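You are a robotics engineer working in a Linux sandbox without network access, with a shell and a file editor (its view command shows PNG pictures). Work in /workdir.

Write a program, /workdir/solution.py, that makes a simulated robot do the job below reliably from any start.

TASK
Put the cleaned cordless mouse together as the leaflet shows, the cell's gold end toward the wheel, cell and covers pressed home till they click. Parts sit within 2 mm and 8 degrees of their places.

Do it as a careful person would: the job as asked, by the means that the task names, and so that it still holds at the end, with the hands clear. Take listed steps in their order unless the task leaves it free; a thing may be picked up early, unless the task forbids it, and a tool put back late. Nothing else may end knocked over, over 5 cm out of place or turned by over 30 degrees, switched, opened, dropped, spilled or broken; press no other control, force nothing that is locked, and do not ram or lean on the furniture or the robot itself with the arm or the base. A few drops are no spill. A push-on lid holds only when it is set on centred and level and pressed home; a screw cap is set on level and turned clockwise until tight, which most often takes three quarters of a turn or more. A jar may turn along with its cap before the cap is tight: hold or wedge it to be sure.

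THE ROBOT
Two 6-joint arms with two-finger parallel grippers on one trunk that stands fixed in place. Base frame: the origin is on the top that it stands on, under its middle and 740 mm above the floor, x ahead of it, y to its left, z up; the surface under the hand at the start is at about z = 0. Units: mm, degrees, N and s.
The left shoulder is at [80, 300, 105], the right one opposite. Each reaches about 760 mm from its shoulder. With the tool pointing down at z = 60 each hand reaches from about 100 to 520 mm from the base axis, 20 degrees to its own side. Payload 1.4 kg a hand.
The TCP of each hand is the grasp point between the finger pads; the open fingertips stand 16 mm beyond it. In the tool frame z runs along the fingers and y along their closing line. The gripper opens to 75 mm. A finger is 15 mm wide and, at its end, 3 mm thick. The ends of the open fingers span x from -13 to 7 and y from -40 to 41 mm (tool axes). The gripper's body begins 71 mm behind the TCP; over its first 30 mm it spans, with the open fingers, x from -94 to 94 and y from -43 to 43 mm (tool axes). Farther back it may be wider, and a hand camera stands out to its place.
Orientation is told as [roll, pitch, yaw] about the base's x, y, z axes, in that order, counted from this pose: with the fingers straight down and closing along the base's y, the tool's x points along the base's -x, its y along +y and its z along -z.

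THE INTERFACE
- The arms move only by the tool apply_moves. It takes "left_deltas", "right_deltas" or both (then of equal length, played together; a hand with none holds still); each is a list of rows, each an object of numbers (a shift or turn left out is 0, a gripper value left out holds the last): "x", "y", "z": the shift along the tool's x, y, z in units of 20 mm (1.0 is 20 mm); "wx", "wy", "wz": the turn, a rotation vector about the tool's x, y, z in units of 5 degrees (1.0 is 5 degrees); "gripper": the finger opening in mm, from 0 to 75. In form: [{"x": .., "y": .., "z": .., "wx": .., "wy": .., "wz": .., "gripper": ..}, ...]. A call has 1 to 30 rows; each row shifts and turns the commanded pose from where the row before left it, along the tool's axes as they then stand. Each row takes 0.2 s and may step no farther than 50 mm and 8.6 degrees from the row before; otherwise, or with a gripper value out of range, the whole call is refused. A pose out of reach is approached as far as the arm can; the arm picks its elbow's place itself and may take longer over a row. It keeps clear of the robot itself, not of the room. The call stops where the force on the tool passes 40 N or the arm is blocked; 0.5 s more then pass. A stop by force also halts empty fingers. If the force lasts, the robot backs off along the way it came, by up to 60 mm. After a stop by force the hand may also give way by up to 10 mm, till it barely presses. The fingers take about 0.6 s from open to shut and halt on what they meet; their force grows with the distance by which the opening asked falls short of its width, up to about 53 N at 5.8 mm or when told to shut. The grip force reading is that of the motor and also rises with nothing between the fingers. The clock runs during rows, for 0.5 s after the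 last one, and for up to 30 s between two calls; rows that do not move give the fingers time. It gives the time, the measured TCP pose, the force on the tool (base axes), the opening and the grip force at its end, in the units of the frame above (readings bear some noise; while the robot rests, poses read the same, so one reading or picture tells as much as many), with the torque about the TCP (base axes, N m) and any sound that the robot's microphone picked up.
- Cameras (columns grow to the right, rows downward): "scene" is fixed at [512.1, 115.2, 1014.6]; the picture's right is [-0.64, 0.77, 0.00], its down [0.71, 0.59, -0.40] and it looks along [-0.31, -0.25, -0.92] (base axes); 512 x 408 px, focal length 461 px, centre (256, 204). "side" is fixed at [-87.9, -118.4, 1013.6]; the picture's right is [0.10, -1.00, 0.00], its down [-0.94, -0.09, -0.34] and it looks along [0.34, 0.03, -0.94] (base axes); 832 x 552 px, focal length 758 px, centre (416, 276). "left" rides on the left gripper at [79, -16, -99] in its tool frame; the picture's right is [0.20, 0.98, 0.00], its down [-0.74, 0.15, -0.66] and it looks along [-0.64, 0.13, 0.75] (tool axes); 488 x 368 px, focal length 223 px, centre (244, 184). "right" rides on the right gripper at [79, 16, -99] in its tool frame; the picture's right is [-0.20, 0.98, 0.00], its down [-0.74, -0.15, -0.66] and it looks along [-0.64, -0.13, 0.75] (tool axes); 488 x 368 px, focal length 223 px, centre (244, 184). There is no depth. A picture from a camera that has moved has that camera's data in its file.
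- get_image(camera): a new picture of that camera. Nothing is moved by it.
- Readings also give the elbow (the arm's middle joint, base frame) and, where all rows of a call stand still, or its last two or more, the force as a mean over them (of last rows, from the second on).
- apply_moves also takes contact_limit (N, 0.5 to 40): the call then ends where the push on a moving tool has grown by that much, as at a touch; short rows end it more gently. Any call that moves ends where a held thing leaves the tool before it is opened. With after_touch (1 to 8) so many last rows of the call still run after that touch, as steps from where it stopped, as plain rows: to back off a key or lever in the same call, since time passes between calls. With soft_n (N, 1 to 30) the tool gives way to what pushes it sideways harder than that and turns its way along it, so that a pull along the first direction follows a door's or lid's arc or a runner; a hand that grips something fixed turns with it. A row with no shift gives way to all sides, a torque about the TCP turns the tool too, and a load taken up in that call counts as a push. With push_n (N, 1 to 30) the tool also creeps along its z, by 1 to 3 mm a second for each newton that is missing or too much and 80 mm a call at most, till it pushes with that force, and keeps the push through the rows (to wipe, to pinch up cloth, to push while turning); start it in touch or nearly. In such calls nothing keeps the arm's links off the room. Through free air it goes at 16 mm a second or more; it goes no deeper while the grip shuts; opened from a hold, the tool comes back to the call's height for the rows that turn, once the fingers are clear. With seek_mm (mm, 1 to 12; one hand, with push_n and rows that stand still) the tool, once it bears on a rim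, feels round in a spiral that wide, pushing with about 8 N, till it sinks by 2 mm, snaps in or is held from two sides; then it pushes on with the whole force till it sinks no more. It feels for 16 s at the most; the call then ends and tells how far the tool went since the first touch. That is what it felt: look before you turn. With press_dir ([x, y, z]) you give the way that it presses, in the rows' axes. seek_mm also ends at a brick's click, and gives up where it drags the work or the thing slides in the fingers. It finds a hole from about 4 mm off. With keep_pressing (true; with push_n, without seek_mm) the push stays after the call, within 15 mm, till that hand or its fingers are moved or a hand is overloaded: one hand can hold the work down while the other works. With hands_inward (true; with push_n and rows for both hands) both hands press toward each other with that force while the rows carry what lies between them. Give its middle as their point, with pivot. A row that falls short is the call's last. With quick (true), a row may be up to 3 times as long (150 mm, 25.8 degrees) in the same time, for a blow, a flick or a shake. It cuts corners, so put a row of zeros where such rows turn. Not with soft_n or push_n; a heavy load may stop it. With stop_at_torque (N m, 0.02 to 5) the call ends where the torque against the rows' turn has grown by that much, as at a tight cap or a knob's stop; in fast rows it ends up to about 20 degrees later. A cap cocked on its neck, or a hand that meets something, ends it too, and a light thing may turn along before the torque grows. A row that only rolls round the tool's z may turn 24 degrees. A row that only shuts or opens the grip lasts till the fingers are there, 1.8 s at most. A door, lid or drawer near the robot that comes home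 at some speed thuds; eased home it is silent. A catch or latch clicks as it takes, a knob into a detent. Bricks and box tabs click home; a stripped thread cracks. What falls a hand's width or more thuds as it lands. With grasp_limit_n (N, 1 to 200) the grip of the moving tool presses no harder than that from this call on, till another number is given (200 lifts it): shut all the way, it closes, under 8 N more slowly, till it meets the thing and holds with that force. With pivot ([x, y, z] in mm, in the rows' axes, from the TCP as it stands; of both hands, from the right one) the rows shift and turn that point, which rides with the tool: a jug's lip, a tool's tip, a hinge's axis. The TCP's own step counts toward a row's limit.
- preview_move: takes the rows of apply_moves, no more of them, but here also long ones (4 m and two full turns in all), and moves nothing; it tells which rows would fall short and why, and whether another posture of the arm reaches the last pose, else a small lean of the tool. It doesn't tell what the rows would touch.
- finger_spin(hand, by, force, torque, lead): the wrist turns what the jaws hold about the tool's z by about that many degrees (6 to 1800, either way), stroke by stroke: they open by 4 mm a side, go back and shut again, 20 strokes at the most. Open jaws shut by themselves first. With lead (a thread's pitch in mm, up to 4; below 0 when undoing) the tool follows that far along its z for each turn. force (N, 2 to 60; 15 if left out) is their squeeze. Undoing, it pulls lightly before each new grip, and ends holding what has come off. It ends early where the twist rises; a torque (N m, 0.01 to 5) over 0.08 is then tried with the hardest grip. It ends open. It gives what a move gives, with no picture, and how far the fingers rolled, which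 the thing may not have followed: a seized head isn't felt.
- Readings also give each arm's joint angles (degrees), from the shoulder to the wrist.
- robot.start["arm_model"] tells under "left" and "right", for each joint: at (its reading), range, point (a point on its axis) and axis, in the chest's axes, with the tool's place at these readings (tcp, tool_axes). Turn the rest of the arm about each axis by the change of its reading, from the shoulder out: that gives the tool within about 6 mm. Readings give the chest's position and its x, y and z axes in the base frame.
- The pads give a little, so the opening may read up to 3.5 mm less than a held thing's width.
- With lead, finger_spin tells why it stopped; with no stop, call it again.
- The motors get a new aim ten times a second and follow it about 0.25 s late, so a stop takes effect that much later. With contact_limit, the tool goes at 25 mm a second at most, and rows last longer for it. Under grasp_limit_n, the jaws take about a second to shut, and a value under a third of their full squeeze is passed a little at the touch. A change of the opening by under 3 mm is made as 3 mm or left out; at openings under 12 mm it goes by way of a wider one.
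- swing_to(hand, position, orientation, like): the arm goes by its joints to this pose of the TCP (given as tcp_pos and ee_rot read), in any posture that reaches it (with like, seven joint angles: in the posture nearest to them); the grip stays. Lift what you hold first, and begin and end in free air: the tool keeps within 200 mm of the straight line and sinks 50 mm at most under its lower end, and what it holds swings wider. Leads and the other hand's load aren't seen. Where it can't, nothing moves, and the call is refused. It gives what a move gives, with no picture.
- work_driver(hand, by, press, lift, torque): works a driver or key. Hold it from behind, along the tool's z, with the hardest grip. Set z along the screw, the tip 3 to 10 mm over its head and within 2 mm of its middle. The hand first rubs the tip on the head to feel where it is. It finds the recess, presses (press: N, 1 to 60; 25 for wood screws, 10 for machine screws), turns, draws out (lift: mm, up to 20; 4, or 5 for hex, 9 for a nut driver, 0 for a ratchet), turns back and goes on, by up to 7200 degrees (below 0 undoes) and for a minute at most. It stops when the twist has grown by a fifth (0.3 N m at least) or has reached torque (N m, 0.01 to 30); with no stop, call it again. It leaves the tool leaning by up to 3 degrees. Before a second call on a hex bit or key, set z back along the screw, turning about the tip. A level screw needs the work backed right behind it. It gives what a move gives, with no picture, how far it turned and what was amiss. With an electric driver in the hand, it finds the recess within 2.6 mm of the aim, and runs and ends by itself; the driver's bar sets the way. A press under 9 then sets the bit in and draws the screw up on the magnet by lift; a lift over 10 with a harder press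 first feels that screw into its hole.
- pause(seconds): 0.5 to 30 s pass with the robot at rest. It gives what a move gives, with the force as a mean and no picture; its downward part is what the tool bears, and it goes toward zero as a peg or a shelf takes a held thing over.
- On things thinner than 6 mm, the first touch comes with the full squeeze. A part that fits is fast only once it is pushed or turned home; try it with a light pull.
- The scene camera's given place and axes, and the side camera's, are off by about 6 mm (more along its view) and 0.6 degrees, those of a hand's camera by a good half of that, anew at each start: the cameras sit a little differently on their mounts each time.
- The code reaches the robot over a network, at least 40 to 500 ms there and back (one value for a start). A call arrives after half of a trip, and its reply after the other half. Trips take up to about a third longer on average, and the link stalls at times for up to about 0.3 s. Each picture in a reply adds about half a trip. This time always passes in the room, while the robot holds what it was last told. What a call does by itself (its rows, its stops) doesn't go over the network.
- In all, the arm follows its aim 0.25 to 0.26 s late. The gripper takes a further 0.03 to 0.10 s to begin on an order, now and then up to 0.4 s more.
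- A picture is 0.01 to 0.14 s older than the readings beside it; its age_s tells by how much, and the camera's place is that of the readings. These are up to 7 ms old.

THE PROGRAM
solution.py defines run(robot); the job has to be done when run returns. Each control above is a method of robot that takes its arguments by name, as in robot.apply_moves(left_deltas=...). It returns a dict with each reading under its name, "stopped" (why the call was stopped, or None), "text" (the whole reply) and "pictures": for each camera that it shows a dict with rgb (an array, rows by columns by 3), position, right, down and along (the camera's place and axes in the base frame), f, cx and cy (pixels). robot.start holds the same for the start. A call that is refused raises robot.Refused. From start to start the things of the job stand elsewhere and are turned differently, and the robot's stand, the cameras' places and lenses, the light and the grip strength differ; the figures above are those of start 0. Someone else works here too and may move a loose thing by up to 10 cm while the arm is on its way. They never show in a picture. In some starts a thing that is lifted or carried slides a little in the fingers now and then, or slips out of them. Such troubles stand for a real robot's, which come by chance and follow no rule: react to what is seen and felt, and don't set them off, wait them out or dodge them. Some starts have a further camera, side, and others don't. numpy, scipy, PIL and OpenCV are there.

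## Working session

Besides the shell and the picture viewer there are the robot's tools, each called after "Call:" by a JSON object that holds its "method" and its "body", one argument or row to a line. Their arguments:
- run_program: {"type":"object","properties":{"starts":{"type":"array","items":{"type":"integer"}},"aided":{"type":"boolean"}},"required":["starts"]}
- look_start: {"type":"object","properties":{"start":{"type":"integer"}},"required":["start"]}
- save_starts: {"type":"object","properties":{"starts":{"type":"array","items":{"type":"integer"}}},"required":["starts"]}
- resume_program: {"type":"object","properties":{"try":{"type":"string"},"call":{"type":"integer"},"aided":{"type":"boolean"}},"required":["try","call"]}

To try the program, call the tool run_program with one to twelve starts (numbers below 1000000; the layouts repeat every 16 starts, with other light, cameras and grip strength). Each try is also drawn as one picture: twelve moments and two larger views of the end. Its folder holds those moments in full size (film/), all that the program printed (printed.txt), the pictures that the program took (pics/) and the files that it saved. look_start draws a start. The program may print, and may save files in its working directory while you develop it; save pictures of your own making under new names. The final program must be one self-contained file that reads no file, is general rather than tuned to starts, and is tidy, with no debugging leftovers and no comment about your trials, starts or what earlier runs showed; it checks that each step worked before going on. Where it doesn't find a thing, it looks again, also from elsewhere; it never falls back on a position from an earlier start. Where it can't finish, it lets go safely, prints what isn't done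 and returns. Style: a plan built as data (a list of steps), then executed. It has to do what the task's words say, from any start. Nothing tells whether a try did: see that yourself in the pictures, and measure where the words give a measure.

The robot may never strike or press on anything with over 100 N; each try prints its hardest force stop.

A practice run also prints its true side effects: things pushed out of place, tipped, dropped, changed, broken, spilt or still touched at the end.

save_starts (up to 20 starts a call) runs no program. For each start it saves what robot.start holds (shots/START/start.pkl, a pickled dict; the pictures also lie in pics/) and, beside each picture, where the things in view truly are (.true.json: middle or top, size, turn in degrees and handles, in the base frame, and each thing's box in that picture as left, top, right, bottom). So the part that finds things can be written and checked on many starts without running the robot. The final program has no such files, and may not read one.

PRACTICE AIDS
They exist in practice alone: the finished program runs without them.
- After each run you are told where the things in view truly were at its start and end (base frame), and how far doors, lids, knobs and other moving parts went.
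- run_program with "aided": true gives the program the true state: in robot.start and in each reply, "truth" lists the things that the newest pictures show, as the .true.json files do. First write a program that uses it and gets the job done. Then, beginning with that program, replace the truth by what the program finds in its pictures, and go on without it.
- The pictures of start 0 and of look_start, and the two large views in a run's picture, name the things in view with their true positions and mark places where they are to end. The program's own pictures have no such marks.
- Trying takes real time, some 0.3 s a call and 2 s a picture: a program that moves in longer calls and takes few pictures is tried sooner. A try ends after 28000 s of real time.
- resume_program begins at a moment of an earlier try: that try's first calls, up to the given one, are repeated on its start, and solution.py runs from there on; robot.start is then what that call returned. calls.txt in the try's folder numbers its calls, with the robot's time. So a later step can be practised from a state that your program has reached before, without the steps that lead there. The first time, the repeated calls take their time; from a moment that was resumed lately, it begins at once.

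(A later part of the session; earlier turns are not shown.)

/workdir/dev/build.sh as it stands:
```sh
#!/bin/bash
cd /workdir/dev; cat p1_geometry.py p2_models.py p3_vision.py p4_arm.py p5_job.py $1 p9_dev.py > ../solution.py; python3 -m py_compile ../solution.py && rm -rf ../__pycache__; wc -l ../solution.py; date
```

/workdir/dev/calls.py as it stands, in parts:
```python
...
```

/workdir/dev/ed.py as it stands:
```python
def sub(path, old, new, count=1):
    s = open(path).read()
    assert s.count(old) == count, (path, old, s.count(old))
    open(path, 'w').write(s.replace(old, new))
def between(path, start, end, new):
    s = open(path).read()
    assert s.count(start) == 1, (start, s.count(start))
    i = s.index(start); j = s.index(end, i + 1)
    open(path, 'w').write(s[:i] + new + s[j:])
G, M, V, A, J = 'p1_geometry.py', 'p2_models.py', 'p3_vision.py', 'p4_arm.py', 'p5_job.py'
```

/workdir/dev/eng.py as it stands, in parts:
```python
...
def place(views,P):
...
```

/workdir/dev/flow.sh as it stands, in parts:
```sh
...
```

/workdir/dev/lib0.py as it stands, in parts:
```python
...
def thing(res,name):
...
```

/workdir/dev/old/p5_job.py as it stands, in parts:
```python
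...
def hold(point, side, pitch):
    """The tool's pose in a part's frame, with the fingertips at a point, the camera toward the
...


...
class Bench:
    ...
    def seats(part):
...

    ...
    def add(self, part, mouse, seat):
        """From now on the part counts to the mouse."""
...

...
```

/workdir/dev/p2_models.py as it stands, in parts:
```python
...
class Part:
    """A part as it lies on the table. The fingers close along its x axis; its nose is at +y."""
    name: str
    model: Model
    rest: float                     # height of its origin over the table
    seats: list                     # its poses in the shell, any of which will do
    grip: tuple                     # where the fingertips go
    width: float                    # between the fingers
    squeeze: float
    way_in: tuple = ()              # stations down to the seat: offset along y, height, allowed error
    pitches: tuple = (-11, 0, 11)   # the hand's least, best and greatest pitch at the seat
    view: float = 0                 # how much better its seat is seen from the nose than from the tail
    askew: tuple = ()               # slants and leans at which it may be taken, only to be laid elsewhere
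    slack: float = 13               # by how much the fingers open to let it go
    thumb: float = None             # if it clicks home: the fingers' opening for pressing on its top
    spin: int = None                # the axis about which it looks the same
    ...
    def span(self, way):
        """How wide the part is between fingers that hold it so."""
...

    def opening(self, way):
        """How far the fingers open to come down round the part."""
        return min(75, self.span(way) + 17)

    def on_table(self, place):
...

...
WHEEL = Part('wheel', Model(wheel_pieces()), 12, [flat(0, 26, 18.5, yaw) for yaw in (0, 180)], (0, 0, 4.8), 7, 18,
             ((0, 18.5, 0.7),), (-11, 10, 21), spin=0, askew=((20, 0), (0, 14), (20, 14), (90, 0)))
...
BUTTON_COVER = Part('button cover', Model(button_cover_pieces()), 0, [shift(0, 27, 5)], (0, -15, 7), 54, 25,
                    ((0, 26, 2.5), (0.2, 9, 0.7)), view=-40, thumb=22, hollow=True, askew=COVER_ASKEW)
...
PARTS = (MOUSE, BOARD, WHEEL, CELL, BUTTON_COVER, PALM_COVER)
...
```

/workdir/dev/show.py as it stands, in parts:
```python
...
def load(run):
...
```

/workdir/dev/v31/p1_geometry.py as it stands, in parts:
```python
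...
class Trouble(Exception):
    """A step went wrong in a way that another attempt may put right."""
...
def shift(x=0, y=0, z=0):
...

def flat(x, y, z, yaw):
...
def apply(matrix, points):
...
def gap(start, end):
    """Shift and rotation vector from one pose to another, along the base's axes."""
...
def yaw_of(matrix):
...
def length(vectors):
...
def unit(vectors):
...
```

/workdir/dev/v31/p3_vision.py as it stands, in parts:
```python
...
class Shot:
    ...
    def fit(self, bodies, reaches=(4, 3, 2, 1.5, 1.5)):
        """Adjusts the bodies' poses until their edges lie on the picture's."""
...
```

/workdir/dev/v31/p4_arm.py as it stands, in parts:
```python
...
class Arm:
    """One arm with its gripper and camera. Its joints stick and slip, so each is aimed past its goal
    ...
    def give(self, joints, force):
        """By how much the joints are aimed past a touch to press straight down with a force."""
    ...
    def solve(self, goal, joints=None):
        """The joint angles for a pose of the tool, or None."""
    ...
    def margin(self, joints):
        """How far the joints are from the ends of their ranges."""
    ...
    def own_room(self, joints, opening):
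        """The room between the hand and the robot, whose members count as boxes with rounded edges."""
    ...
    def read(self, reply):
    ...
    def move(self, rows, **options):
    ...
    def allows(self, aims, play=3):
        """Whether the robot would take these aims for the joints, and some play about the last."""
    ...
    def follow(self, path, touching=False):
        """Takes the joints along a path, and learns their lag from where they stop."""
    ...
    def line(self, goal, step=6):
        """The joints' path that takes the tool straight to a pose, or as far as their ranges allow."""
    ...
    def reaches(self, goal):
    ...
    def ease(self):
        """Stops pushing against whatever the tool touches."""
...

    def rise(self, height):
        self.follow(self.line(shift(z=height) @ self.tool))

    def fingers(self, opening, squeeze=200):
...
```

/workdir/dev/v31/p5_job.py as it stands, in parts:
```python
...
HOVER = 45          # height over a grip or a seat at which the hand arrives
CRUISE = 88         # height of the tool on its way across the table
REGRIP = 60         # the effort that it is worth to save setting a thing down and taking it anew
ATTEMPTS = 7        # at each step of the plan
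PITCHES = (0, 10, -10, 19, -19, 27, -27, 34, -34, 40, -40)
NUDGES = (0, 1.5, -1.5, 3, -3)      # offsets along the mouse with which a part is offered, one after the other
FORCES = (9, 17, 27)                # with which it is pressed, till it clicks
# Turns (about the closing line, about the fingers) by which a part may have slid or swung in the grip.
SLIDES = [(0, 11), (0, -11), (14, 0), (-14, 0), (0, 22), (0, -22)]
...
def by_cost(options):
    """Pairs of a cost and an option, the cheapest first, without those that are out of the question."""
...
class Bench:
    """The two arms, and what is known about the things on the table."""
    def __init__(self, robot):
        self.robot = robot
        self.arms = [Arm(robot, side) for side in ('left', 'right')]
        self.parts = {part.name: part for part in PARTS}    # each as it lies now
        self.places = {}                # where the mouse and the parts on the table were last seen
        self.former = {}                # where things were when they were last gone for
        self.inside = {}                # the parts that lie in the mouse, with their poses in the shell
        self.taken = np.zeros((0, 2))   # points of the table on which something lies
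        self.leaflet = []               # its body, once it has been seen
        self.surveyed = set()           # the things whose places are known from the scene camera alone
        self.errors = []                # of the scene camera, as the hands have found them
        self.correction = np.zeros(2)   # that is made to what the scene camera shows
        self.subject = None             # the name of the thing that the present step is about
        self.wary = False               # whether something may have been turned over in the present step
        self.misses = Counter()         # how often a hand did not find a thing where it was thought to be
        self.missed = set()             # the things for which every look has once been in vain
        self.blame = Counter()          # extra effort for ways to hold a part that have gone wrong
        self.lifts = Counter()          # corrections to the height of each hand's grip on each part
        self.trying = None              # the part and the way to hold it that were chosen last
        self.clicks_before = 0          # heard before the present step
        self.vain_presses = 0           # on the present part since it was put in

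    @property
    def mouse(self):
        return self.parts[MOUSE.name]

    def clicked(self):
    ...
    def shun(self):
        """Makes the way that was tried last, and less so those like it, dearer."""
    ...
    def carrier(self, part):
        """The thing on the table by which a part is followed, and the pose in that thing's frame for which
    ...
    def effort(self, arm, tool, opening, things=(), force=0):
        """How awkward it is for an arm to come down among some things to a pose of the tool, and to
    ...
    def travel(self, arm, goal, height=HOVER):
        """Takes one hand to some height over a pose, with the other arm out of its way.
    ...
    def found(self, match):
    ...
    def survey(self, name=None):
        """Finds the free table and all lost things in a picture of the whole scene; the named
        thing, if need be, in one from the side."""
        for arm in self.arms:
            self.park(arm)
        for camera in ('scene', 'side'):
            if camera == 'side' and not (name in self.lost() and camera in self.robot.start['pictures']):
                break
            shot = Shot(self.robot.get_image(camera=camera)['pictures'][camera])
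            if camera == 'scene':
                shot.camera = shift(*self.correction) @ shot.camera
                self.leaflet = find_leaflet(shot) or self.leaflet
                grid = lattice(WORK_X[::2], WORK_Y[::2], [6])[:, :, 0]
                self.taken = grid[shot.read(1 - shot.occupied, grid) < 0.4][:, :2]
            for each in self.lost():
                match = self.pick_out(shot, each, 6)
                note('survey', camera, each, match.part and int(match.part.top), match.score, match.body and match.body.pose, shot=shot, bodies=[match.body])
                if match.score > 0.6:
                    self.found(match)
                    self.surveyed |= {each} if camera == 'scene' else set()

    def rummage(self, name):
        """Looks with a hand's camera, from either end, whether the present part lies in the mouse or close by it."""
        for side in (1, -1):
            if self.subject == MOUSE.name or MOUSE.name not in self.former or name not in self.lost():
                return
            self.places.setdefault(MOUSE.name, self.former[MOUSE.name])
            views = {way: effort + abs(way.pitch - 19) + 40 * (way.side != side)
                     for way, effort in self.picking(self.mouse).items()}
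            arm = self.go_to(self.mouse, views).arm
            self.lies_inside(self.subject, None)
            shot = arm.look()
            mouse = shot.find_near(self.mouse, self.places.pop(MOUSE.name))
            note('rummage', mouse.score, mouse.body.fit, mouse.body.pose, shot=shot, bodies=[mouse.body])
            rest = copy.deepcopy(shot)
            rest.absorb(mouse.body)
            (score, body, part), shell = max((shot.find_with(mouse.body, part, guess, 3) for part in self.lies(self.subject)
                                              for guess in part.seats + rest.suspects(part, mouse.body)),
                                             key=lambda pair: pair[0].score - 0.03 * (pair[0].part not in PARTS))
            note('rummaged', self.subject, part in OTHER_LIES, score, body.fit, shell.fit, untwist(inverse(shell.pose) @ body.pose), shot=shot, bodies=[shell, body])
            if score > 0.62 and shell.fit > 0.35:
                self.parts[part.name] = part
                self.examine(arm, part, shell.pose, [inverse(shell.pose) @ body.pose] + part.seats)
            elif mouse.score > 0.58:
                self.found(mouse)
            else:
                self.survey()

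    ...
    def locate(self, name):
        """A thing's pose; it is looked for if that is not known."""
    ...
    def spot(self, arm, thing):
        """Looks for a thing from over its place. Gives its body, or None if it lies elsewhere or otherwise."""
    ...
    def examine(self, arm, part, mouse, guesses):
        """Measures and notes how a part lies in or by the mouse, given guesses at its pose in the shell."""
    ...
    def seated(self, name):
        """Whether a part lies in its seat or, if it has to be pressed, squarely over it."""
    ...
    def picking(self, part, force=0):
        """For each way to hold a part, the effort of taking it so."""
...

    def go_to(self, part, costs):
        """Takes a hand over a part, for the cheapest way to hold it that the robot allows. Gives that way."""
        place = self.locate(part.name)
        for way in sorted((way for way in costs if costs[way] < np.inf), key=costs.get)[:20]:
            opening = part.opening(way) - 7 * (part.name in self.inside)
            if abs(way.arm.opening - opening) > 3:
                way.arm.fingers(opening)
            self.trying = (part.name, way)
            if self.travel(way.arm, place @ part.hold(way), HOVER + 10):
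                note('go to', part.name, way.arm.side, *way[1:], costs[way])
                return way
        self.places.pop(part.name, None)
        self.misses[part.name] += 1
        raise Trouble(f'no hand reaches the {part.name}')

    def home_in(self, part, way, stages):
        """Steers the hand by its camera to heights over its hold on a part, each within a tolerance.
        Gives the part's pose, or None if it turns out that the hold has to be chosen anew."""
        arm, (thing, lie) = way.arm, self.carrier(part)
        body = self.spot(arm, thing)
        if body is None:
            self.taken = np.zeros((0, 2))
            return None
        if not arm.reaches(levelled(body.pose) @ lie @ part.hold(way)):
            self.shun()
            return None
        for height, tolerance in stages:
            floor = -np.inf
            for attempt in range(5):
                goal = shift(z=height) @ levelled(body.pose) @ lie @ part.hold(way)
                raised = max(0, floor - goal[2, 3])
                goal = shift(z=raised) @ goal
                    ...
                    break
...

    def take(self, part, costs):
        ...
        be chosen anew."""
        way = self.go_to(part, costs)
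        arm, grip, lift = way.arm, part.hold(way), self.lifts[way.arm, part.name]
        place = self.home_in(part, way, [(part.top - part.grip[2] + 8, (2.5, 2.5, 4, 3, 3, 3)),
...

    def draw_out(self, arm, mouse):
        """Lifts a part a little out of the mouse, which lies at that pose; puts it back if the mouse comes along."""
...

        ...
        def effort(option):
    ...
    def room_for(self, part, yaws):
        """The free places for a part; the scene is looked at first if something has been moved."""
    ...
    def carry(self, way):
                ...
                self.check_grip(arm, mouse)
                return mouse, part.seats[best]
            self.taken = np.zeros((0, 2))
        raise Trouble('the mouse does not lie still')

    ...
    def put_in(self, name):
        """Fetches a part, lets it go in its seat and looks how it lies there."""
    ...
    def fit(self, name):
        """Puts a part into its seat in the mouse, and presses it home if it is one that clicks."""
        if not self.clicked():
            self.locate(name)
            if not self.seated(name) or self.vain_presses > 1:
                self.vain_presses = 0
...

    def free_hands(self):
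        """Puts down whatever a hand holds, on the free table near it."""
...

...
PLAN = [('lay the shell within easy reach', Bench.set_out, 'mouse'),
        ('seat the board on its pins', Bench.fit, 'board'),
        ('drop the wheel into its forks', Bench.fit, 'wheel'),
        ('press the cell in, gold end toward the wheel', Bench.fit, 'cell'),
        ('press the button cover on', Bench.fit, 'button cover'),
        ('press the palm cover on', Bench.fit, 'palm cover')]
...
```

```bash
cd /workdir/dev; export OMP_NUM_THREADS=1; awk '$1>=166 && $1<=368' ../runs/032_start157/notes.txt | cut -c1-150 | head -60; grep -E "survey.*button" ../runs/032_start157/notes.txt; python3 calls.py 032_start157 167 215 | cut -c1-170 | awk 'NR<14 || NR>36'
```

```text
166 pressed True
167 bring button cover inf 6.80
208 go to button cover left 1 -34 -22 8 708.43
209 spot button cover 29 0.75 0.74 <117.2 -196.9 16.5 yaw -8.4 tilt 1.5>
210 bring button cover inf 10.70
210 TROUBLE no hand reaches the button cover
217 go to mouse right 1 19 0 0 6.43
218 rummage 0.83 0.79 <209.8 2.2 2.5 yaw 92.3 tilt 1.5>
218 rummaged button cover False 0.00 0.51 0.75 [1.2 27.5 -7.7 1.7 -5.6 -0.1]
226 go to mouse left -1 19 0 0 6.33
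227 rummage 0.78 0.80 <204.3 -18.2 4.2 yaw 90.8 tilt 2.7>
227 rummaged button cover False 0.00 0.15 0.84 [-0.3 26.3 3.7 -4.0 1.1 2.7]
232 survey scene button cover 29 0.89 <123.8 -185.9 -2.2 yaw -7.0 tilt 0.6>
232 bring button cover inf 14.00
285 TROUBLE no hand reaches the button cover
289 go to mouse right 1 19 0 0 6.33
290 rummage 0.83 0.81 <209.6 2.5 2.2 yaw 92.2 tilt 1.6>
290 rummaged button cover False 0.00 0.48 0.74 [1.3 26.9 -5.3 10.6 -6.8 0.1]
298 go to mouse left -1 19 0 0 6.33
299 rummage 0.78 0.81 <204.2 -18.1 4.4 yaw 90.8 tilt 2.7>
299 rummaged button cover False 0.00 0.19 0.87 [-0.1 26.6 4.6 -3.5 6.9 -4.0]
304 survey scene button cover 29 0.89 <123.7 -185.9 -2.1 yaw -6.9 tilt 0.4>
304 bring button cover inf 14.28
357 TROUBLE no hand reaches the button cover
361 search button cover 0.77 <117.4 -177.8 -0.7 yaw -10.2 tilt 0.7>
361 bring button cover inf 14.28
367 go to button cover right -1 27 -22 0 57.06
368 spot button cover 29 0.84 0.90 <121.3 -173.4 -2.8 yaw -6.3 tilt 1.0>
5 survey scene button cover 29 0.89 <125.3 -175.3 -2.2 yaw -7.0 tilt 0.6>
232 survey scene button cover 29 0.89 <123.8 -185.9 -2.2 yaw -7.0 tilt 0.6>
304 survey scene button cover 29 0.89 <123.7 -185.9 -2.1 yaw -6.9 tilt 0.4>
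limits [-148.  173.  -88.  118.    0.    0.    2.  175.  -88.   88.    2.  178. -118.  118.]
167 apply l 10 t335 [233.1 -18.5  72.1] [-6.1 -0.4 -0.2] J [54.3 21.  92.  61.9 86.7 54.3] F [ 0.6  0.5 -1.4] g 0.0   
168 apply r 4 t340 [  79.1 -531.3  127.1] [  0.1  -4.9 -84.6] J [-85.3  -3.7 107.   71.8  89.8  -0.7] F [-0.2 -1.2  0.5] g 74.4   
169 preview every row is in reach
170 apply l 30 t347 [109.  532.3 122.2] [-3.7 -5.2 80.6] J [-80.7  -2.8 107.4  70.3  86.3  -0.1] F [0.3 2.2 1.5] g 0.0   
171 apply l 6 t349 [ 80.2 530.7 122.8] [-3.5 -5.4 84. ] J [-87.1  -4.1 108.5  70.4  86.3  -3.1] F [0.7 2.  1.2] g 0.0   
172 preview right hand would fall short: row 24, 25, 26, 27, 28, 29, 30 (row 24: the arm would meet the robot's body; short by 9.0 mm and 1.0 degrees; no clear posture re
173 preview right hand would fall short: row 24, 25, 26, 27, 28, 29, 30 (row 24: the arm would meet the robot's body; short by 10.0 mm and 1.0 degrees; no clear posture r
174 preview right hand would fall short: row 24, 25, 26, 27, 28, 29, 30 (row 24: the arm would meet the robot's body; short by 9.0 mm and 1.0 degrees; no clear posture re
175 preview right hand would fall short: row 24, 25, 26, 27, 28, 29, 30 (row 24: the arm would meet the robot's body; short by 8.0 mm and 1.0 degrees; another posture of 
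176 preview right hand would fall short: row 24, 25, 26, 27, 28, 29, 30 (row 24: the arm would meet the robot's body; short by 10.0 mm and 1.0 degrees; another posture of
177 preview right hand would fall short: row 24, 25, 26, 27, 28, 29, 30 (row 24: the arm would meet the robot's body; short by 5.0 mm and 1.0 degrees; another posture of 
178 preview right hand would fall short: row 24, 25, 26, 27, 28, 29, 30 (row 24: the arm would meet the robot's body; short by 10.0 mm and 1.0 degrees; another posture of
202 apply l 4 t355 [ 79.8 529.9 121.8] [-3.5 -5.2 84.1] J [-87.1  -4.1 108.7  70.4  86.3  -3.1] F [0.1 2.4 1. ] g 75.1   
203 preview left hand would fall short: row 30 (row 30: the arm would meet the robot's body; short by 3.0 mm and 0.0 degrees; another posture of the arm reaches the last 
204 preview left hand would fall short: row 30 (row 30: the arm would meet the robot's body; short by 3.0 mm and 0.0 degrees; no clear posture reaches the last pose from 
205 preview every row is in reach
206 apply l 30 t362 [314.8 306.8 107.6] [ -1.2  -5.4 -21.5] J [  0.    1.  106.9  67.5  86.8 -21.4] F [-3.9 -0.2 -1.8] g 75.1   
207 apply l 30 t369 [ 134.7 -160.4   89.6] [  -7.9  -33.7 -113.4] J [ 74.4  30.8  75.8  51.1  63.  -36. ] F [-2.1  3.5 -1.9] g 75.1   
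208 apply l 8 t371 [ 128.5 -195.    79. ] [  -8.7  -39.4 -115. ] J [ 74.7  35.6  72.6  45.4  58.5 -35.9] F [-0.2  1.2  0.9] g 75.1   
209 img
210 preview left hand would fall short: row 6, 7, 8, 9, 10, 14 (row 6: the arm would meet the robot's body; short by 5.0 mm and 0.0 degrees; no clear posture reaches the 
211 apply r 4 t378 [  78.7 -530.5  127.1] [  0.2  -4.9 -84.8] J [-85.4  -3.8 107.1  71.8  89.8  -0.6] F [ 0.  -0.2 -0.1] g 70.7   
212 preview every row is in reach
213 apply l 30 t384 [262.6 160.1 109.9] [  0.6  -5.7 -66.6] J [ 38.1  -2.1 109.3  67.5  87.9 -28.4] F [ 0.7  0.3 -0.1] g 75.1   
214 apply l 30 t391 [ 75.7 528.3 122.3] [-0.8 -6.4 83.4] J [-86.4  -5.8 109.9  69.5  88.8  -2.9] F [0.6 1.3 0.8] g 75.1   
215 preview every row is in reach
```

```bash
cd /workdir/dev; cat t_plan.py; cat st_reach.py | head -30; python3 - <<'EOF'
import glob,json
seen={}
for n in range(16):
    for f in glob.glob(f'/workdir/shots/{n}/pics/*scene.true.json'):
        d=json.load(open(f)); d=d if isinstance(d,list) else d.get('things',d)
        print(n,[(t['name'][-5:],int(t['centre'][0]),int(t['centre'][1])) for t in d if t['centre'][1]<440 and t['name'] not in('cell rest',)])
EOF
```

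```text
"""offline planner test: t_plan.py layouts [seed: move one thing at random]"""
import sys
from dv import *
OUT=[]
def note(*a,**k):
    if a[0] in('go to',): OUT.append(f"{a[1][:3]}:{a[2][0]}{a[3]:+d}/{a[4]}/{a[5]}={a[6]:.0f}")
    if a[0]=='set down': OUT.append('DOWN<%.0f %.0f %.0f>'%(a[2][0,3],a[2][1,3],yaw_of(a[2])))
    if a[0]=='TROUBLE': OUT.append('TROUBLE '+str(a[1]))
    if a[0]=='bring': OUT.append('(%.0f/%.0f)'%a[2:])
exec(open('p4_arm.py').read()); exec(open('p5_job.py').read())
rng=np.random.default_rng()
def play(self,aims):
    self.joints=np.array(aims[-1]); self.reading=self.aim=self.tool=self.chain(self.joints)[0]
Arm.play=play; Arm.find_mount=lambda s,p:np.eye(4)
def follow(self,path,touching=False): self.parked=False; self.play(path)
Arm.follow=follow
def allows(self,*paths,play=3): return min(self.own_room(j,self.opening) for p in paths for j in p)>min(0,self.own_room(self.joints,self.opening)-1) and self.own_room(paths[-1][-1],self.opening)>play-2
Arm.allows=allows
def fingers(self,o,s=200): self.opening=o
Arm.fingers=fingers; Arm.regain=lambda s:s.rise(40)
class Fake(Bench):
    def survey(self,name=None):
        for a in self.arms: self.park(a)
        self.places.update(self.true)
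        pts=[apply(p,lattice(np.linspace(*self.parts[n].bounds.points[[0,-1],0],9),np.linspace(*self.parts[n].bounds.points[[0,-1],1],15),[0]).reshape(-1,3))[:,:2] for n,p in self.true.items()]
        self.taken=np.vstack(pts+self.fixed)
    def take(self,part,costs):
        way=self.go_to(part,costs); arm=way.arm
        if not arm.reaches(self.locate(part.name)@part.hold(way)): self.shun(); return None
        arm.follow(arm.line(self.locate(part.name)@part.hold(way)))
        self.taken=self.taken_but_for(part); self.places.pop(part.name); self.true.pop(part.name)
        arm.held,arm.grip=part,part.hold(squared(way)); arm.in_hand=inverse(arm.grip); arm.opening=arm.width=part.span(squared(way)); arm.rise(30); return way
    def set_down(self,arm,places):
        n=arm.held.name; Bench.set_down(self,arm,places); self.true[n]=self.places[n]
    def spot(self,arm,thing): return Body(thing.model,self.places[thing.name])
    def feel(self,*a): return True
    def rummage(self,n): pass
    def fit(self,name):
        way=self.bring(name); m,seat=self.carry(way); arm=way.arm; arm.follow(arm.line(m.pose@seat@inverse(arm.in_hand))); self.let_go(arm); self.lies_inside(name,seat)
for n in eval(sys.argv[1]):
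    s=pickle.load(open(f'../shots/{n}/start.pkl','rb')); T=truth(n); R=type('R',(),dict(start=s,Refused=KeyboardInterrupt)); t0=time.time()
    B=Fake(R); B.leaflet=find_leaflet(Shot(s['pictures']['scene'])); B.true={}
    B.fixed=[apply(flat(*t['centre'],t['yaw']),lattice(np.linspace(-.5,.5,9)*t['size'][0],np.linspace(-.5,.5,15)*t['size'][1],[0]).reshape(-1,3))[:,:2] for t in T.values() if t['name'] in('cell rest','wheel holder')]
    for p in PARTS: t=T[TN[p.name.replace('mouse','bottom shell')]]; B.true[p.name]=flat(*t['centre'][:2],p.rest,t['yaw'])
    if 'f' in sys.argv: B.parts['wheel']=FALLEN_WHEEL; B.true['wheel']=FALLEN_WHEEL.on_table(B.true['wheel'])
    OUT.clear(); ATTEMPTS=3; who=rng.choice([p.name for p in PARTS])
    for step,name in [(Fake.set_out,'mouse')]+[(Fake.fit,p.name) for p in PARTS[1:]]:
        if 'r' in sys.argv and name==who:
            thing=rng.choice([name,name,'mouse'])
            for k in range(200):
                a=rng.uniform(0,7); p=shift(*rng.uniform(60,100)*np.array([np.cos(a),np.sin(a)]))@B.true[thing]@turn(z=rng.uniform(-30,30)); xy=p[:2,3]; r=B.parts[thing].radius
                if xy[0]>50 and abs(xy[1])<400 and length(xy)>75+r/2 and length(abs(xy)-(60,300))>62+r and apply(inverse(B.leaflet[0].pose),p[:3,3])[0]<-30-r and all(length(xy-q[:2,3])>r+B.parts[m].radius+25 for m,q in B.true.items() if m!=thing): break
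            else: p=B.true[thing]
            B.true[thing]=p; B.places.clear(); B.survey(); OUT.append(f'MOVED {thing} <{p[0,3]:.0f} {p[1,3]:.0f} {yaw_of(p):.0f}>')
        if B.carry_out(step,name): OUT.append('FAILED'); break
    if 'q' not in sys.argv or any('TROUBLE' in o for o in OUT): print(n,*OUT,'%.0fs'%(time.time()-t0),flush=True)
import sys,os,re
from show import *
rows=[]
for d in sorted(sum((glob.glob(f'/workdir/runs/{p}*') for p in sys.argv[1:]),[])):
    L=load(os.path.basename(d)); N=L[2]; part=None; start=None
    for n in N:
        if n['kind']=='go to': part=n['text'].split(' go to ')[1]
        if n['kind']=='station' and start is None: start=n['call']; k=0
        if n['kind']=='station': k+=1
        if n['kind'] in('down','leaned','examine','TROUBLE') and start is not None:
            side='left' if ' left' in part else 'right'
            r=[c[2] for c in L[1][start:n['call']+1] if c[0]=='apply_moves' and isinstance(c[2],dict)]
            if r:
                J=r[-1][side+'_joint angles']; p=r[-1][side+'_tcp_pos']
                rows.append((part.split()[0],J[1],np.hypot(p[0]-60,abs(p[1]-(300 if side=='left' else -300))),n['call']-start,k,os.path.basename(d)))
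            start=None
a=np.array([r[1:5] for r in rows],float)
for lo,hi in ((0,200),(200,260),(260,320),(320,380),(380,420),(420,460),(460,600)):
    m=(a[:,1]>=lo)&(a[:,1]<hi)
    if m.any(): print(lo,hi,m.sum(),'J2',a[m,0].mean().round(),'calls',np.percentile(a[m,2],[25,50,75,90]),'looks',a[m,3].mean().round(1))
for nm in('board','wheel','cell','button','palm'):
    m=np.array([r[0]==nm for r in rows]); print(nm,m.sum(),np.percentile(a[m,2],[25,50,75,90]))
0 [('shell', 265, 178), ('board', 192, -316), ('wheel', 285, -147), (' cell', 198, -60), ('cover', 237, -216), ('cover', 274, -318), ('aflet', 570, -262), ('older', 318, 5)]
1 [('shell', 414, 114), ('board', 235, 119), ('wheel', 265, -25), (' cell', 231, 351), ('cover', 376, -58), ('cover', 173, -168), ('older', 318, 205), ('aflet', 606, 52)]
2 [('shell', 354, -154), ('board', 162, 19), ('wheel', 189, 176), (' cell', 49, -79), ('cover', 314, -258), ('cover', 171, -345), ('aflet', 567, -209), ('older', 318, 5)]
3 [('shell', 278, 72), ('board', 208, -94), ('wheel', 166, 41), (' cell', 383, 21), ('cover', 357, -104), ('cover', 285, -233), ('older', 318, 205), ('aflet', 596, 17)]
4 [('shell', 232, -50), ('board', 167, 295), ('wheel', 191, 83), (' cell', 321, 42), ('cover', 332, -63), ('cover', 280, -232), ('older', 318, 205), ('aflet', 550, -4)]
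6 [('shell', 370, 165), ('board', 123, 96), ('wheel', 272, -113), (' cell', 289, 78), ('cover', 131, -97), ('cover', 290, -215), ('older', 268, 155), ('aflet', 539, -46)]
7 [('shell', 205, -246), ('board', 188, 162), ('wheel', 192, -40), (' cell', 280, 48), ('cover', 114, 6), ('cover', 368, 0), ('older', 268, 205), ('aflet', 557, 70)]
8 [('shell', 204, -49), ('board', 461, 182), ('wheel', 323, 61), (' cell', 374, 159), ('cover', 168, 212), ('cover', 308, -151), ('older', 318, 155), ('aflet', 599, 23)]
9 [('shell', 161, -16), ('board', 341, 29), ('wheel', 255, 158), (' cell', 346, 290), ('cover', 359, 118), ('cover', 207, -126), ('older', 318, 205), ('aflet', 586, 52)]
10 [('shell', 149, -34), ('board', 354, 133), ('wheel', 301, 23), (' cell', 139, 321), ('cover', 81, 135), ('cover', 245, -75), ('older', 318, 205), ('aflet', 575, 33)]
11 [('shell', 189, -41), ('board', 120, -230), ('wheel', 216, -214), (' cell', 338, 15), ('cover', 327, -147), ('cover', 167, -375), ('older', 268, 55), ('aflet', 535, -33)]
12 [('shell', 158, 21), ('board', 187, 141), ('wheel', 248, 134), (' cell', 162, 260), ('cover', 333, 106), ('cover', 61, -121), ('older', 268, 255), ('aflet', 499, 14)]
13 [('shell', 255, -35), ('board', 341, -147), ('wheel', 348, 104), (' cell', 215, 322), ('cover', 127, -182), ('cover', 291, -232), ('older', 268, 155), ('aflet', 525, 37)]
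14 [('shell', 88, 131), ('board', 101, -10), ('wheel', 247, 91), (' cell', 284, -22), ('cover', 154, -128), ('cover', 320, -112), ('older', 318, 155), ('aflet', 593, -109)]
15 [('shell', 180, -224), ('board', 438, -169), ('wheel', 323, 177), (' cell', 320, -94), ('cover', 193, -30), ('cover', 295, -200), ('aflet', 609, -199), ('older', 318, 5)]
```

```bash
cd /workdir/dev; export OMP_NUM_THREADS=1; cat > t_map.py <<'EOF'
import sys
from dv import *
def note(*a,**k): pass
exec(open('p4_arm.py').read()); exec(open('p5_job.py').read())
Arm.find_mount=lambda s,p:np.eye(4)
s=pickle.load(open('../shots/3/start.pkl','rb')); R=type('R',(),dict(start=s,Refused=KeyboardInterrupt))
B=Bench(R)
def ok(part,place):
    ways=sorted(B.ways(part),key=lambda w:abs(w.pitch)/3+abs(w.slant)+abs(w.lean)+100*(w.arm.side=='right'))
    for w in ways:
        tool=place@part.hold(w); a=w.arm; low=a.solve(tool)
        if a.margin(low)<3 or a.own_room(low,part.opening(w))<4: continue
        if B.effort(a,tool,part.opening(w))<120: return True
    return False
for name in sys.argv[1:]:
    part=B.parts[name.replace('_',' ')]; print(name,'rows y, cols x 40..220')
    for y in range(0,401,25):
        row=''
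        for x in range(40,221,20):
            n=t=0
            for yaw in (0,36,72,108,144,198,234,270,306,342)[(x//20+y//25)%2::2]:
                p=flat(x,y,part.rest,yaw); rim=apply(p,part.rim)[:,:2]
                if length(rim).min()<52 or (abs(rim-(80,300))<(40,104)).all(1).any() or (abs(np.array([x,y])-(80,300))<(40,104)).all(): continue
                t+=1; n+=not ok(part,p)
            row+=' '+('#' if not t else '.' if not n else str(n))
        print('%4d'%y,row,flush=True)
EOF
(timeout 550 python3 t_map.py button_cover mouse wheel > /tmp/m1.txt & timeout 550 python3 t_map.py board cell > /tmp/m2.txt; wait); paste <(sed -n 1,18p /tmp/m1.txt) <(sed -n 19,36p /tmp/m1.txt) <(sed -n 37,54p /tmp/m1.txt) <(sed -n 1,18p /tmp/m2.txt) <(sed -n 19,36p /tmp/m2.txt)
```

```text
button_cover rows y, cols x 40..220	mouse rows y, cols x 40..220	wheel rows y, cols x 40..220	board rows y, cols x 40..220	cell rows y, cols x 40..220
   0  # # 1 . . . . . . .	   0  # # 1 . . . . . . .	   0  # # . . . . . . . .	   0  # # . . . . . . . .	   0  # # . . . . . . . .
  25  # # 1 . . . . . . .	  25  # # 2 . . . . . . .	  25  # 4 . . . . . . . .	  25  # # . . . . . . . .	  25  # 1 . . . . . . . .
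  50  # 1 1 . . . . . . .	  50  # # . . . . . . . .	  50  3 . . . . . . . . .	  50  # 2 . . . . . . . .	  50  2 . . . . . . . . .
  75  . 1 . . . . . . . .	  75  1 1 . . . . . . . .	  75  . . . . . . . . . .	  75  . . . . . . . . . .	  75  . . . . . . . . . .
 100  1 . . . . . . . . .	 100  2 . . . . . . . . .	 100  . . . . . . . . . .	 100  . . . . . . . . . .	 100  . . . . . . . . . .
 125  . . . . . . . . . .	 125  1 . . . . . . . . .	 125  . . . . . . . . . .	 125  . . . . . . . . . .	 125  . . . . . . . . . .
 150  3 2 . . . . . . . .	 150  1 2 . . . . . . . .	 150  . . . . . . . . . .	 150  . . . . . . . . . .	 150  . . . . . . . . . .
 175  # # # # . . . . . .	 175  # # # # # . . . . .	 175  3 4 . . . . . . . .	 175  3 3 2 1 . . . . . .	 175  2 2 . . . . . . . .
 200  # # # # # # . . . .	 200  # # # # # # . . . .	 200  # # # # # . . . . .	 200  # # # # # . . . . .	 200  1 # # # . . . . . .
 225  # # # # # # . . . .	 225  # # # # # # . . . .	 225  # # # # # . . . . .	 225  # # # # # . . . . .	 225  # # # # # . . . . .
 250  # # # # # # . . . .	 250  # # # # # # . . . .	 250  # # # # # . . . . .	 250  # # # # # . . . . .	 250  # # # # # . . . . .
 275  # # # # # # . . . .	 275  # # # # # # . . . .	 275  # # # # # . . . . .	 275  # # # # # . . . . .	 275  # # # # # . . . . .
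 300  # # # # # # . . . .	 300  # # # # # # . . . .	 300  # # # # # . . . . .	 300  # # # # # . . . . .	 300  # # # # # . . . . .
 325  # # # # # # . . . .	 325  # # # # # # . . . .	 325  # # # # # . . . . .	 325  # # # # # . . . . .	 325  # # # # # . . . . .
 350  # # # # # # . . . .	 350  # # # # # # . . . .	 350  # # # # # . . . . .	 350  # # # # # . . . . .	 350  # # # # # . . . . .
 375  # # # # # # . . . .	 375  # # # # # # . . . .	 375  # # # # # . . . . .	 375  # # # # # . . . . .	 375  # # # # # . . . . .
 400  # # # # # # . . . .	 400  # # # # # # . . . .	 400  # # # # # . . . . .	 400  # # # # # . . . . .	 400  2 # # # . . . . . .
```

```bash
cd /workdir/dev; cat > e10.py <<'EOF'
from ed import *
sub(J, "ATTEMPTS = 7 ", "ATTEMPTS = 12")
sub(J, "# Turns (about the closing line", "STRAYS = ((0, 0), (-4, 3), (4, 3), (-7, 0), (7, 0))    # along and over its forks, where the wheel may come to lie\n# Turns (about the closing line")
sub(J, '''            views = {way: effort + abs(way.pitch - 19) + 40 * (way.side != side)
                     for way, effort in self.picking(self.mouse).items()}
            arm = self.go_to(self.mouse, views).arm
''', '''            arm = self.overlook(side)
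''')
sub(J, '''    def rummage(self, name):''', '''    def overlook(self, side):
        """Takes a hand's camera over the mouse, if it can from its nose (side 1) or tail (-1). Gives that arm."""
        return self.go_to(self.mouse, {way: effort + abs(way.pitch - 19) + 40 * (way.side != side) + 5 * way.arm.parked
                                       for way, effort in self.picking(self.mouse).items()}).arm

    def rummage(self, name):''')
between(J, "    def go_to(self, part, costs):", "    def home_in(", '''    def try_ways(self, part, costs):
        """Takes a hand over a part, for the cheapest way to hold it that the robot allows. Gives that way, or None."""
        place = self.locate(part.name)
        for way in sorted((way for way in costs if costs[way] < np.inf), key=costs.get)[:20]:
            opening = part.opening(way) - 7 * (part.name in self.inside)
            if abs(way.arm.opening - opening) > 3:
                way.arm.fingers(opening)
            self.trying = (part.name, way)
            if self.travel(way.arm, place @ part.hold(way), HOVER + 10):
                note('go to', part.name, way.arm.side, *way[1:], costs[way])
                return way
        self.trying = None
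        return None

    def go_to(self, part, costs):
        """The same; but a thing that seems to lie where no hand gets to has to be looked for anew."""
        way = self.try_ways(part, costs)
        if way is None:
            self.places.pop(part.name, None)
            self.misses[part.name] += 1
            raise Trouble(f'no hand reaches the {part.name}')
        return way

''')
sub(J, '''        way = self.go_to(part, costs)
        arm, grip, lift''', '''        way = self.try_ways(part, costs)
        if way is None:
            return self.drag(self.carrier(part)[0])
        arm, grip, lift''')
sub(J, '''    def draw_out(self, arm, mouse):''', '''    def drag(self, part):
        """Draws a thing that no grip reaches toward the free table, with the fingertips on its top."""
        top = replace(part, grip=(*part.grip[:2], part.top), width=0, askew=((30, 0), (60, 0), (90, 0)))
        here = self.locate(part.name)
        spots = by_cost((cost + length(gap(here, place)) / 2, place) for cost, place in self.room_for(part, [yaw_of(here)]))
        efforts = self.efforts(top, [here], self.ways(top))
        way = self.go_to(top, {way: efforts[way] + abs(way.pitch) for way in efforts})
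        here = self.home_in(top, way, [(8, (2, 2, 3, 4, 4, 4))])
        steps = [shift(*DRAG * unit(gap(here, place)[:2])) for _, place in spots[:12] if here is not None]
        for step in itertools.islice((step for step in steps if way.arm.reaches(step @ way.arm.tool)), 1):
            way.arm.stroke(step, 8 + part.rest + part.top)
            note('dragged', part.name, here, step @ here)
            self.places[part.name], self.taken = part.on_table(step @ here), np.zeros((0, 2))

    def draw_out(self, arm, mouse):''')
sub(J, "REGRIP = 60 ", "DRAG = 60           # how far a thing that cannot be gripped is drawn along the table\nREGRIP = 60 ")
sub(M, '''        return min(75, self.span(way) + 17)''', '''        return min(75, self.span(way) + 17) if self.width else 12''')
sub(M, "    width: float                    # between the fingers", "    width: float                    # between the fingers; 0 if they only touch it")
sub(A, '''    def rise(self, height):''', '''    def stroke(self, step, depth):
        """Sets the fingertips down, by at most some depth, on what is under them, and takes it along on a level step."""
        start = self.tool
        for sunk in np.arange(9, depth, 3):
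            if not self.bearing:
                self.follow(self.line(shift(z=-sunk) @ start, 3), touching=True)
        path = [self.joints] * 3 + self.line(step @ self.tool, 4)
        self.follow([joints + self.give(joints, 7) for joints in path], touching=True)
        self.ease()
        self.rise(8)
        self.fingers(self.opening + 12)
        self.rise(30)

    def rise(self, height):''')
sub(J, '''        """Puts a part into its seat in the mouse, and presses it home if it is one that clicks."""
        if not self.clicked():
''', '''        """Puts a part into its seat in the mouse, and presses it home if it is one that clicks."""
        self.subject = name
        if not self.clicked():
''')
sub(J, '''                self.vain_presses = 0
                self.put_in(name)
''', '''                self.vain_presses = 0
                if name == BUTTON_COVER.name:
                    self.mind_wheel(self.parts[name])
                self.put_in(name)
''')
sub(J, '''    def free_hands(self):''', '''    def mind_wheel(self, cover):
        """Looks whether the wheel still lies in its forks before a cover shuts it in, and puts it back if not."""
        if cover.name in self.inside and not self.move(cover, self.room_for(cover, range(0, 360, 30))):
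            raise Trouble(f'the {cover.name} is in the way')
        self.subject = WHEEL.name
        for _ in range(3):
            arm = self.seated(WHEEL.name) and self.overlook(1)
            mouse = arm and self.spot(arm, self.mouse)
            if mouse:
                self.parts[WHEEL.name] = WHEEL
                self.examine(arm, WHEEL, mouse.pose, [shift(0, *stray) @ WHEEL.seats[0] for stray in STRAYS])
                break
        self.fit(WHEEL.name)
        self.subject = cover.name

    def free_hands(self):''')
EOF
python3 e10.py && cat x_askew.py x_resume.py resume.txt x_drop2.py
```

```text
RNG = np.random.default_rng()
def odd(kind):
    def step(B, name):
        if (name, kind) in DONE: return
        part = B.parts[name]; B.locate(name); part = B.parts[name]
        for _ in range(3):
            costs = {w: e - abs(w.pitch) / 2 + 8 * RNG.random() for w, e in B.picking(part).items() if (abs(w.slant), abs(w.lean)) == kind and 0 <= w.pitch < 30}
            DONE.add((name, kind))
            way = B.take(part, costs)
            if way: break
        B.set_down(way.arm, B.room_for(part, range(0, 360, 30)))
    return step
DONE = set()
PLAN[:] = [('', odd(kind), p.name) for p in PARTS[1:] for kind in p.askew if kind[1] or kind[0] == 90]


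def run(robot):
    import pickle
    now = robot.start['time']
    for line in open('/workdir/dev/resume.txt'):
        folder, call, name, *only = line.strip().split(',')
        start, calls, notes = pickle.load(open(f'/workdir/runs/{folder}/log.pkl', 'rb'))
        if abs(calls[int(call) - 1][2]['time'] - now) < 6: break
    robot.start = start
    B = Bench(robot)
    for kind, kw, reply in calls[:int(call)]:
        for arm in B.arms:
            if kind == 'swing_to' and kw['hand'] == arm.side:
                arm.aim = pose(Rotation.from_euler('xyz', kw['orientation'], degrees=True).as_matrix(), kw['position']) @ DOWN
            for row in kw.get(arm.side + '_deltas', []) if kind == 'apply_moves' else []:
                arm.aim = arm.aim @ twist(np.array([row.get(k, 0) for k in ('x', 'y', 'z', 'wx', 'wy', 'wz')]) * (20, 20, 20, 5, 5, 5))
    reply = robot.pause(seconds=0.5)
    for a in B.arms: a.read(reply); note('DEV aim', gap(a.aim, a.reading))
    k = [p.name for p in PARTS].index(name)
    for p in PARTS[1:k]: B.lies_inside(p.name, p.seats[0])
    B.leaflet = find_leaflet(Shot(start['pictures']['scene']))
    for p in PARTS[k:]: B.places[p.name] = flat(0, 0, 0, 0)
    B.places.pop(name)
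    B.survey()
    for p in PARTS[k + 1:]: B.places.pop(p.name)
    B.survey(); B.locate('mouse'); B.places.pop(name, None)
    first = [True]
    def step(B, name):
        if first: first.pop(); raise Trouble('resumed')
        B.fit(name)
    print(B.carry_out(step, name))
    B.withdraw(None)
025_start98,247,button cover
025_start103,116,wheel
025_start102,54,board
RNG = np.random.default_rng()
DROPPED = set()
_send = Arm.send
def send(self, rows, **options):
    if self.held and self.held.name not in DROPPED and len(rows) > 10 and self.held.name != 'mouse':
        DROPPED.add(self.held.name)
        k = min(len(rows), 30) - 1 - RNG.integers(0, 3) if RNG.random() < 0.9 else RNG.integers(3, min(len(rows), 30))
        rows = [dict(r) for r in rows[:k + 1]]
        rows[max(0, k - 2)]['gripper'] = float(self.opening + 4)
        self.move(rows)
        note('DEV drop', self.held.name, self.tool[:3, 3])
        self.held = None
        self.regain()
        raise Trouble('dropped')
    return _send(self, rows, **options)
Arm.send = send
```

```bash
cd /workdir/dev; cat > e11.py <<'EOF'
from ed import *
between(J, "        for _ in range(3):\n            arm = self.seated(WHEEL", "        self.fit(WHEEL.name)", '''        if self.seated(WHEEL.name):
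            arm = self.overlook(1)
            mouse = self.spot(arm, self.mouse)
            if mouse is None:
                raise Trouble('the mouse does not lie still')
            self.parts[WHEEL.name] = WHEEL
            self.examine(arm, WHEEL, mouse.pose, [shift(0, *stray) @ WHEEL.seats[0] for stray in STRAYS])
''')
sub(J, '''        if body is None:
            self.taken = np.zeros((0, 2))
            return None
''', '''        if body is None:
            return None
''')
sub(J, '''                return mouse, part.seats[best]
            self.taken = np.zeros((0, 2))
''', '''                return mouse, part.seats[best]
''')
sub(J, '''                self.found(match)
                return body if there else None
        self.misses[thing.name] += 1
        if self.misses[thing.name] > 1:
            self.shun()
        return None
''', '''                self.found(match)
                if there:
                    return body
                break
        else:
            self.misses[thing.name] += 1
            if self.misses[thing.name] > 1:
                self.shun()
        self.taken = NOTHING
        return None
''')
sub(J, "self.taken = np.zeros((0, 2))   # points of the table on which something lies", "self.taken = NOTHING            # points of the table on which something lies, if that is known")
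sub(J, "part.on_table(step @ here), np.zeros((0, 2))", "part.on_table(step @ here), NOTHING")
sub(J, "PITCHES = (", "NOTHING = np.zeros((0, 2))\nPITCHES = (")
EOF
python3 e11.py && grep -n "np.zeros((0" p5_job.py; echo "032_start144,269,button cover" > resume.txt; ./build.sh x_resume.py; sed -n 266,273p ../runs/032_start144/calls.txt | cut -c1-120
cat > x_drag.py <<'EOF'


def dragging(B, name):
    if name in DONE: return
    B.locate(name); DONE.add(name); before = B.locate(name)
    B.drag(B.parts[name])
    B.places.pop(name, None); B.survey(name)
    note('DEV moved', name, int(B.parts[name].top), before, B.places.get(name))
DONE = set()
PLAN[:] = [('', dragging, p.name) for p in PARTS]
EOF
```

```text
8:NOTHING = np.zeros((0, 2))
2070 ../solution.py
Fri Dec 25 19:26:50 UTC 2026
266 649.9 s apply_moves
267 651.3 s apply_moves
268 653.2 s apply_moves
269 656.3 s apply_moves
270 656.8 s get_image
271 663.9 s apply_moves
272 664.3 s preview_move
273 670.6 s apply_moves
```

Call:
{"method": "resume_program", "body": {
  "try": "032_start144",
  "call": 269
}}

```text
start 144: the program ran to its end; ended at 978 s after 116 calls; force stops 0; side effects: none; picture: runs/033_start144/film.png
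truly, at the start (base frame, mm): mouse bottom shell middle [265.0, 178.0, 10.0], turned -116.0 degrees; mouse board middle [192.0, -316.0, 8.0], turned -93.0 degrees; mouse wheel middle [285.0, -147.0, 12.0], turned 2.0 degrees; penlight cell middle [198.0, -60.0, 7.0], turned -169.0 degrees; button cover middle [237.0, -216.0, 14.0], turned 116.0 degrees; palm cover middle [274.0, -318.0, 15.0], turned 163.0 degrees; leaflet middle [570.0, -262.0, 133.0], turned -87.0 degrees; scorched cell middle [279.0, 485.0, 13.0], turned -90.0 degrees; spare cell rest middle [278.0, 485.0, 3.0], turned -90.0 degrees; cell rest middle [268.0, 80.0, 3.0], turned -90.0 degrees; wheel holder middle [318.0, 5.0, 5.0], turned -90.0 degrees; pack cover middle [278.0, 700.0, 20.0], turned -90.0 degrees; battery pack shell middle [278.0, 700.0, 16.0], turned -90.0 degrees; leaflet middle [587.0, 700.0, 133.0], turned -90.0 degrees
truly, at the end (base frame, mm): mouse bottom shell middle [164.0, 121.0, 10.0], turned 132.0 degrees; mouse board middle [148.0, 106.0, 13.0], turned 132.0 degrees; mouse wheel middle [145.0, 104.0, 19.0], turned -48.0 degrees; penlight cell middle [180.0, 135.0, 14.0], turned -48.0 degrees; button cover middle [144.0, 103.0, 20.0], turned 132.0 degrees; palm cover middle [274.0, -318.0, 15.0], turned 163.0 degrees; scorched cell middle [279.0, 485.0, 13.0], turned -90.0 degrees; spare cell rest middle [278.0, 485.0, 3.0], turned -90.0 degrees; pack cover middle [278.0, 700.0, 20.0], turned -90.0 degrees; battery pack shell middle [278.0, 700.0, 16.0], turned -90.0 degrees
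None
```

```bash
cd /workdir/dev; ./flow.sh '033_start144'; grep examine ../runs/033_start144/notes.txt | cut -c1-200; ./build.sh x_drag.py
```

```text
== 033_start144
1 DEV aim [-2 2 -6 0 1 -0]|1 DEV aim [0 0 -2 1 0 -0]|7 !! resumed|11 mouse L 1 19 0 0 11|12 see30 82 <160 129 3 134>|16 wheel L 1 10 0 0 3|17 see30 87 <167 130 3 133>|26 draw out 0 18 0|31 see21 85 <167 131 0 133>|57 BC R 1 0 0 0 0|58 see29 83 <239 -220 -0 116>|71 set down BC <210 0 0 -120> 0|86 BC L -1 0 0 0 2|87 see29 80 <212 8 3 -119>|99 see30 77 <172 141 1 133>|
13 examine wheel (0.67 0.60 0.53 0.74 0.52) ([0.5 -6.8 -0.5 -0.4 0.8 0.4] [0.5 -6.8 -0.5 -1.2 -0.6 -179.6]) 0.83 0.54
51 examine wheel (0.82 0.83) ([-0.0 0.3 0.0 -0.6 0.5 0.9] [-0.0 0.3 0.0 -0.8 -1.0 -179.1]) 0.87 0.79
113 examine button cover (0.81 0.81) ([0.0 0.6 -0.4 0.6 0.6 -0.1]) 0.73 0.82
2047 ../solution.py
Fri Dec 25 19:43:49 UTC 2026
```

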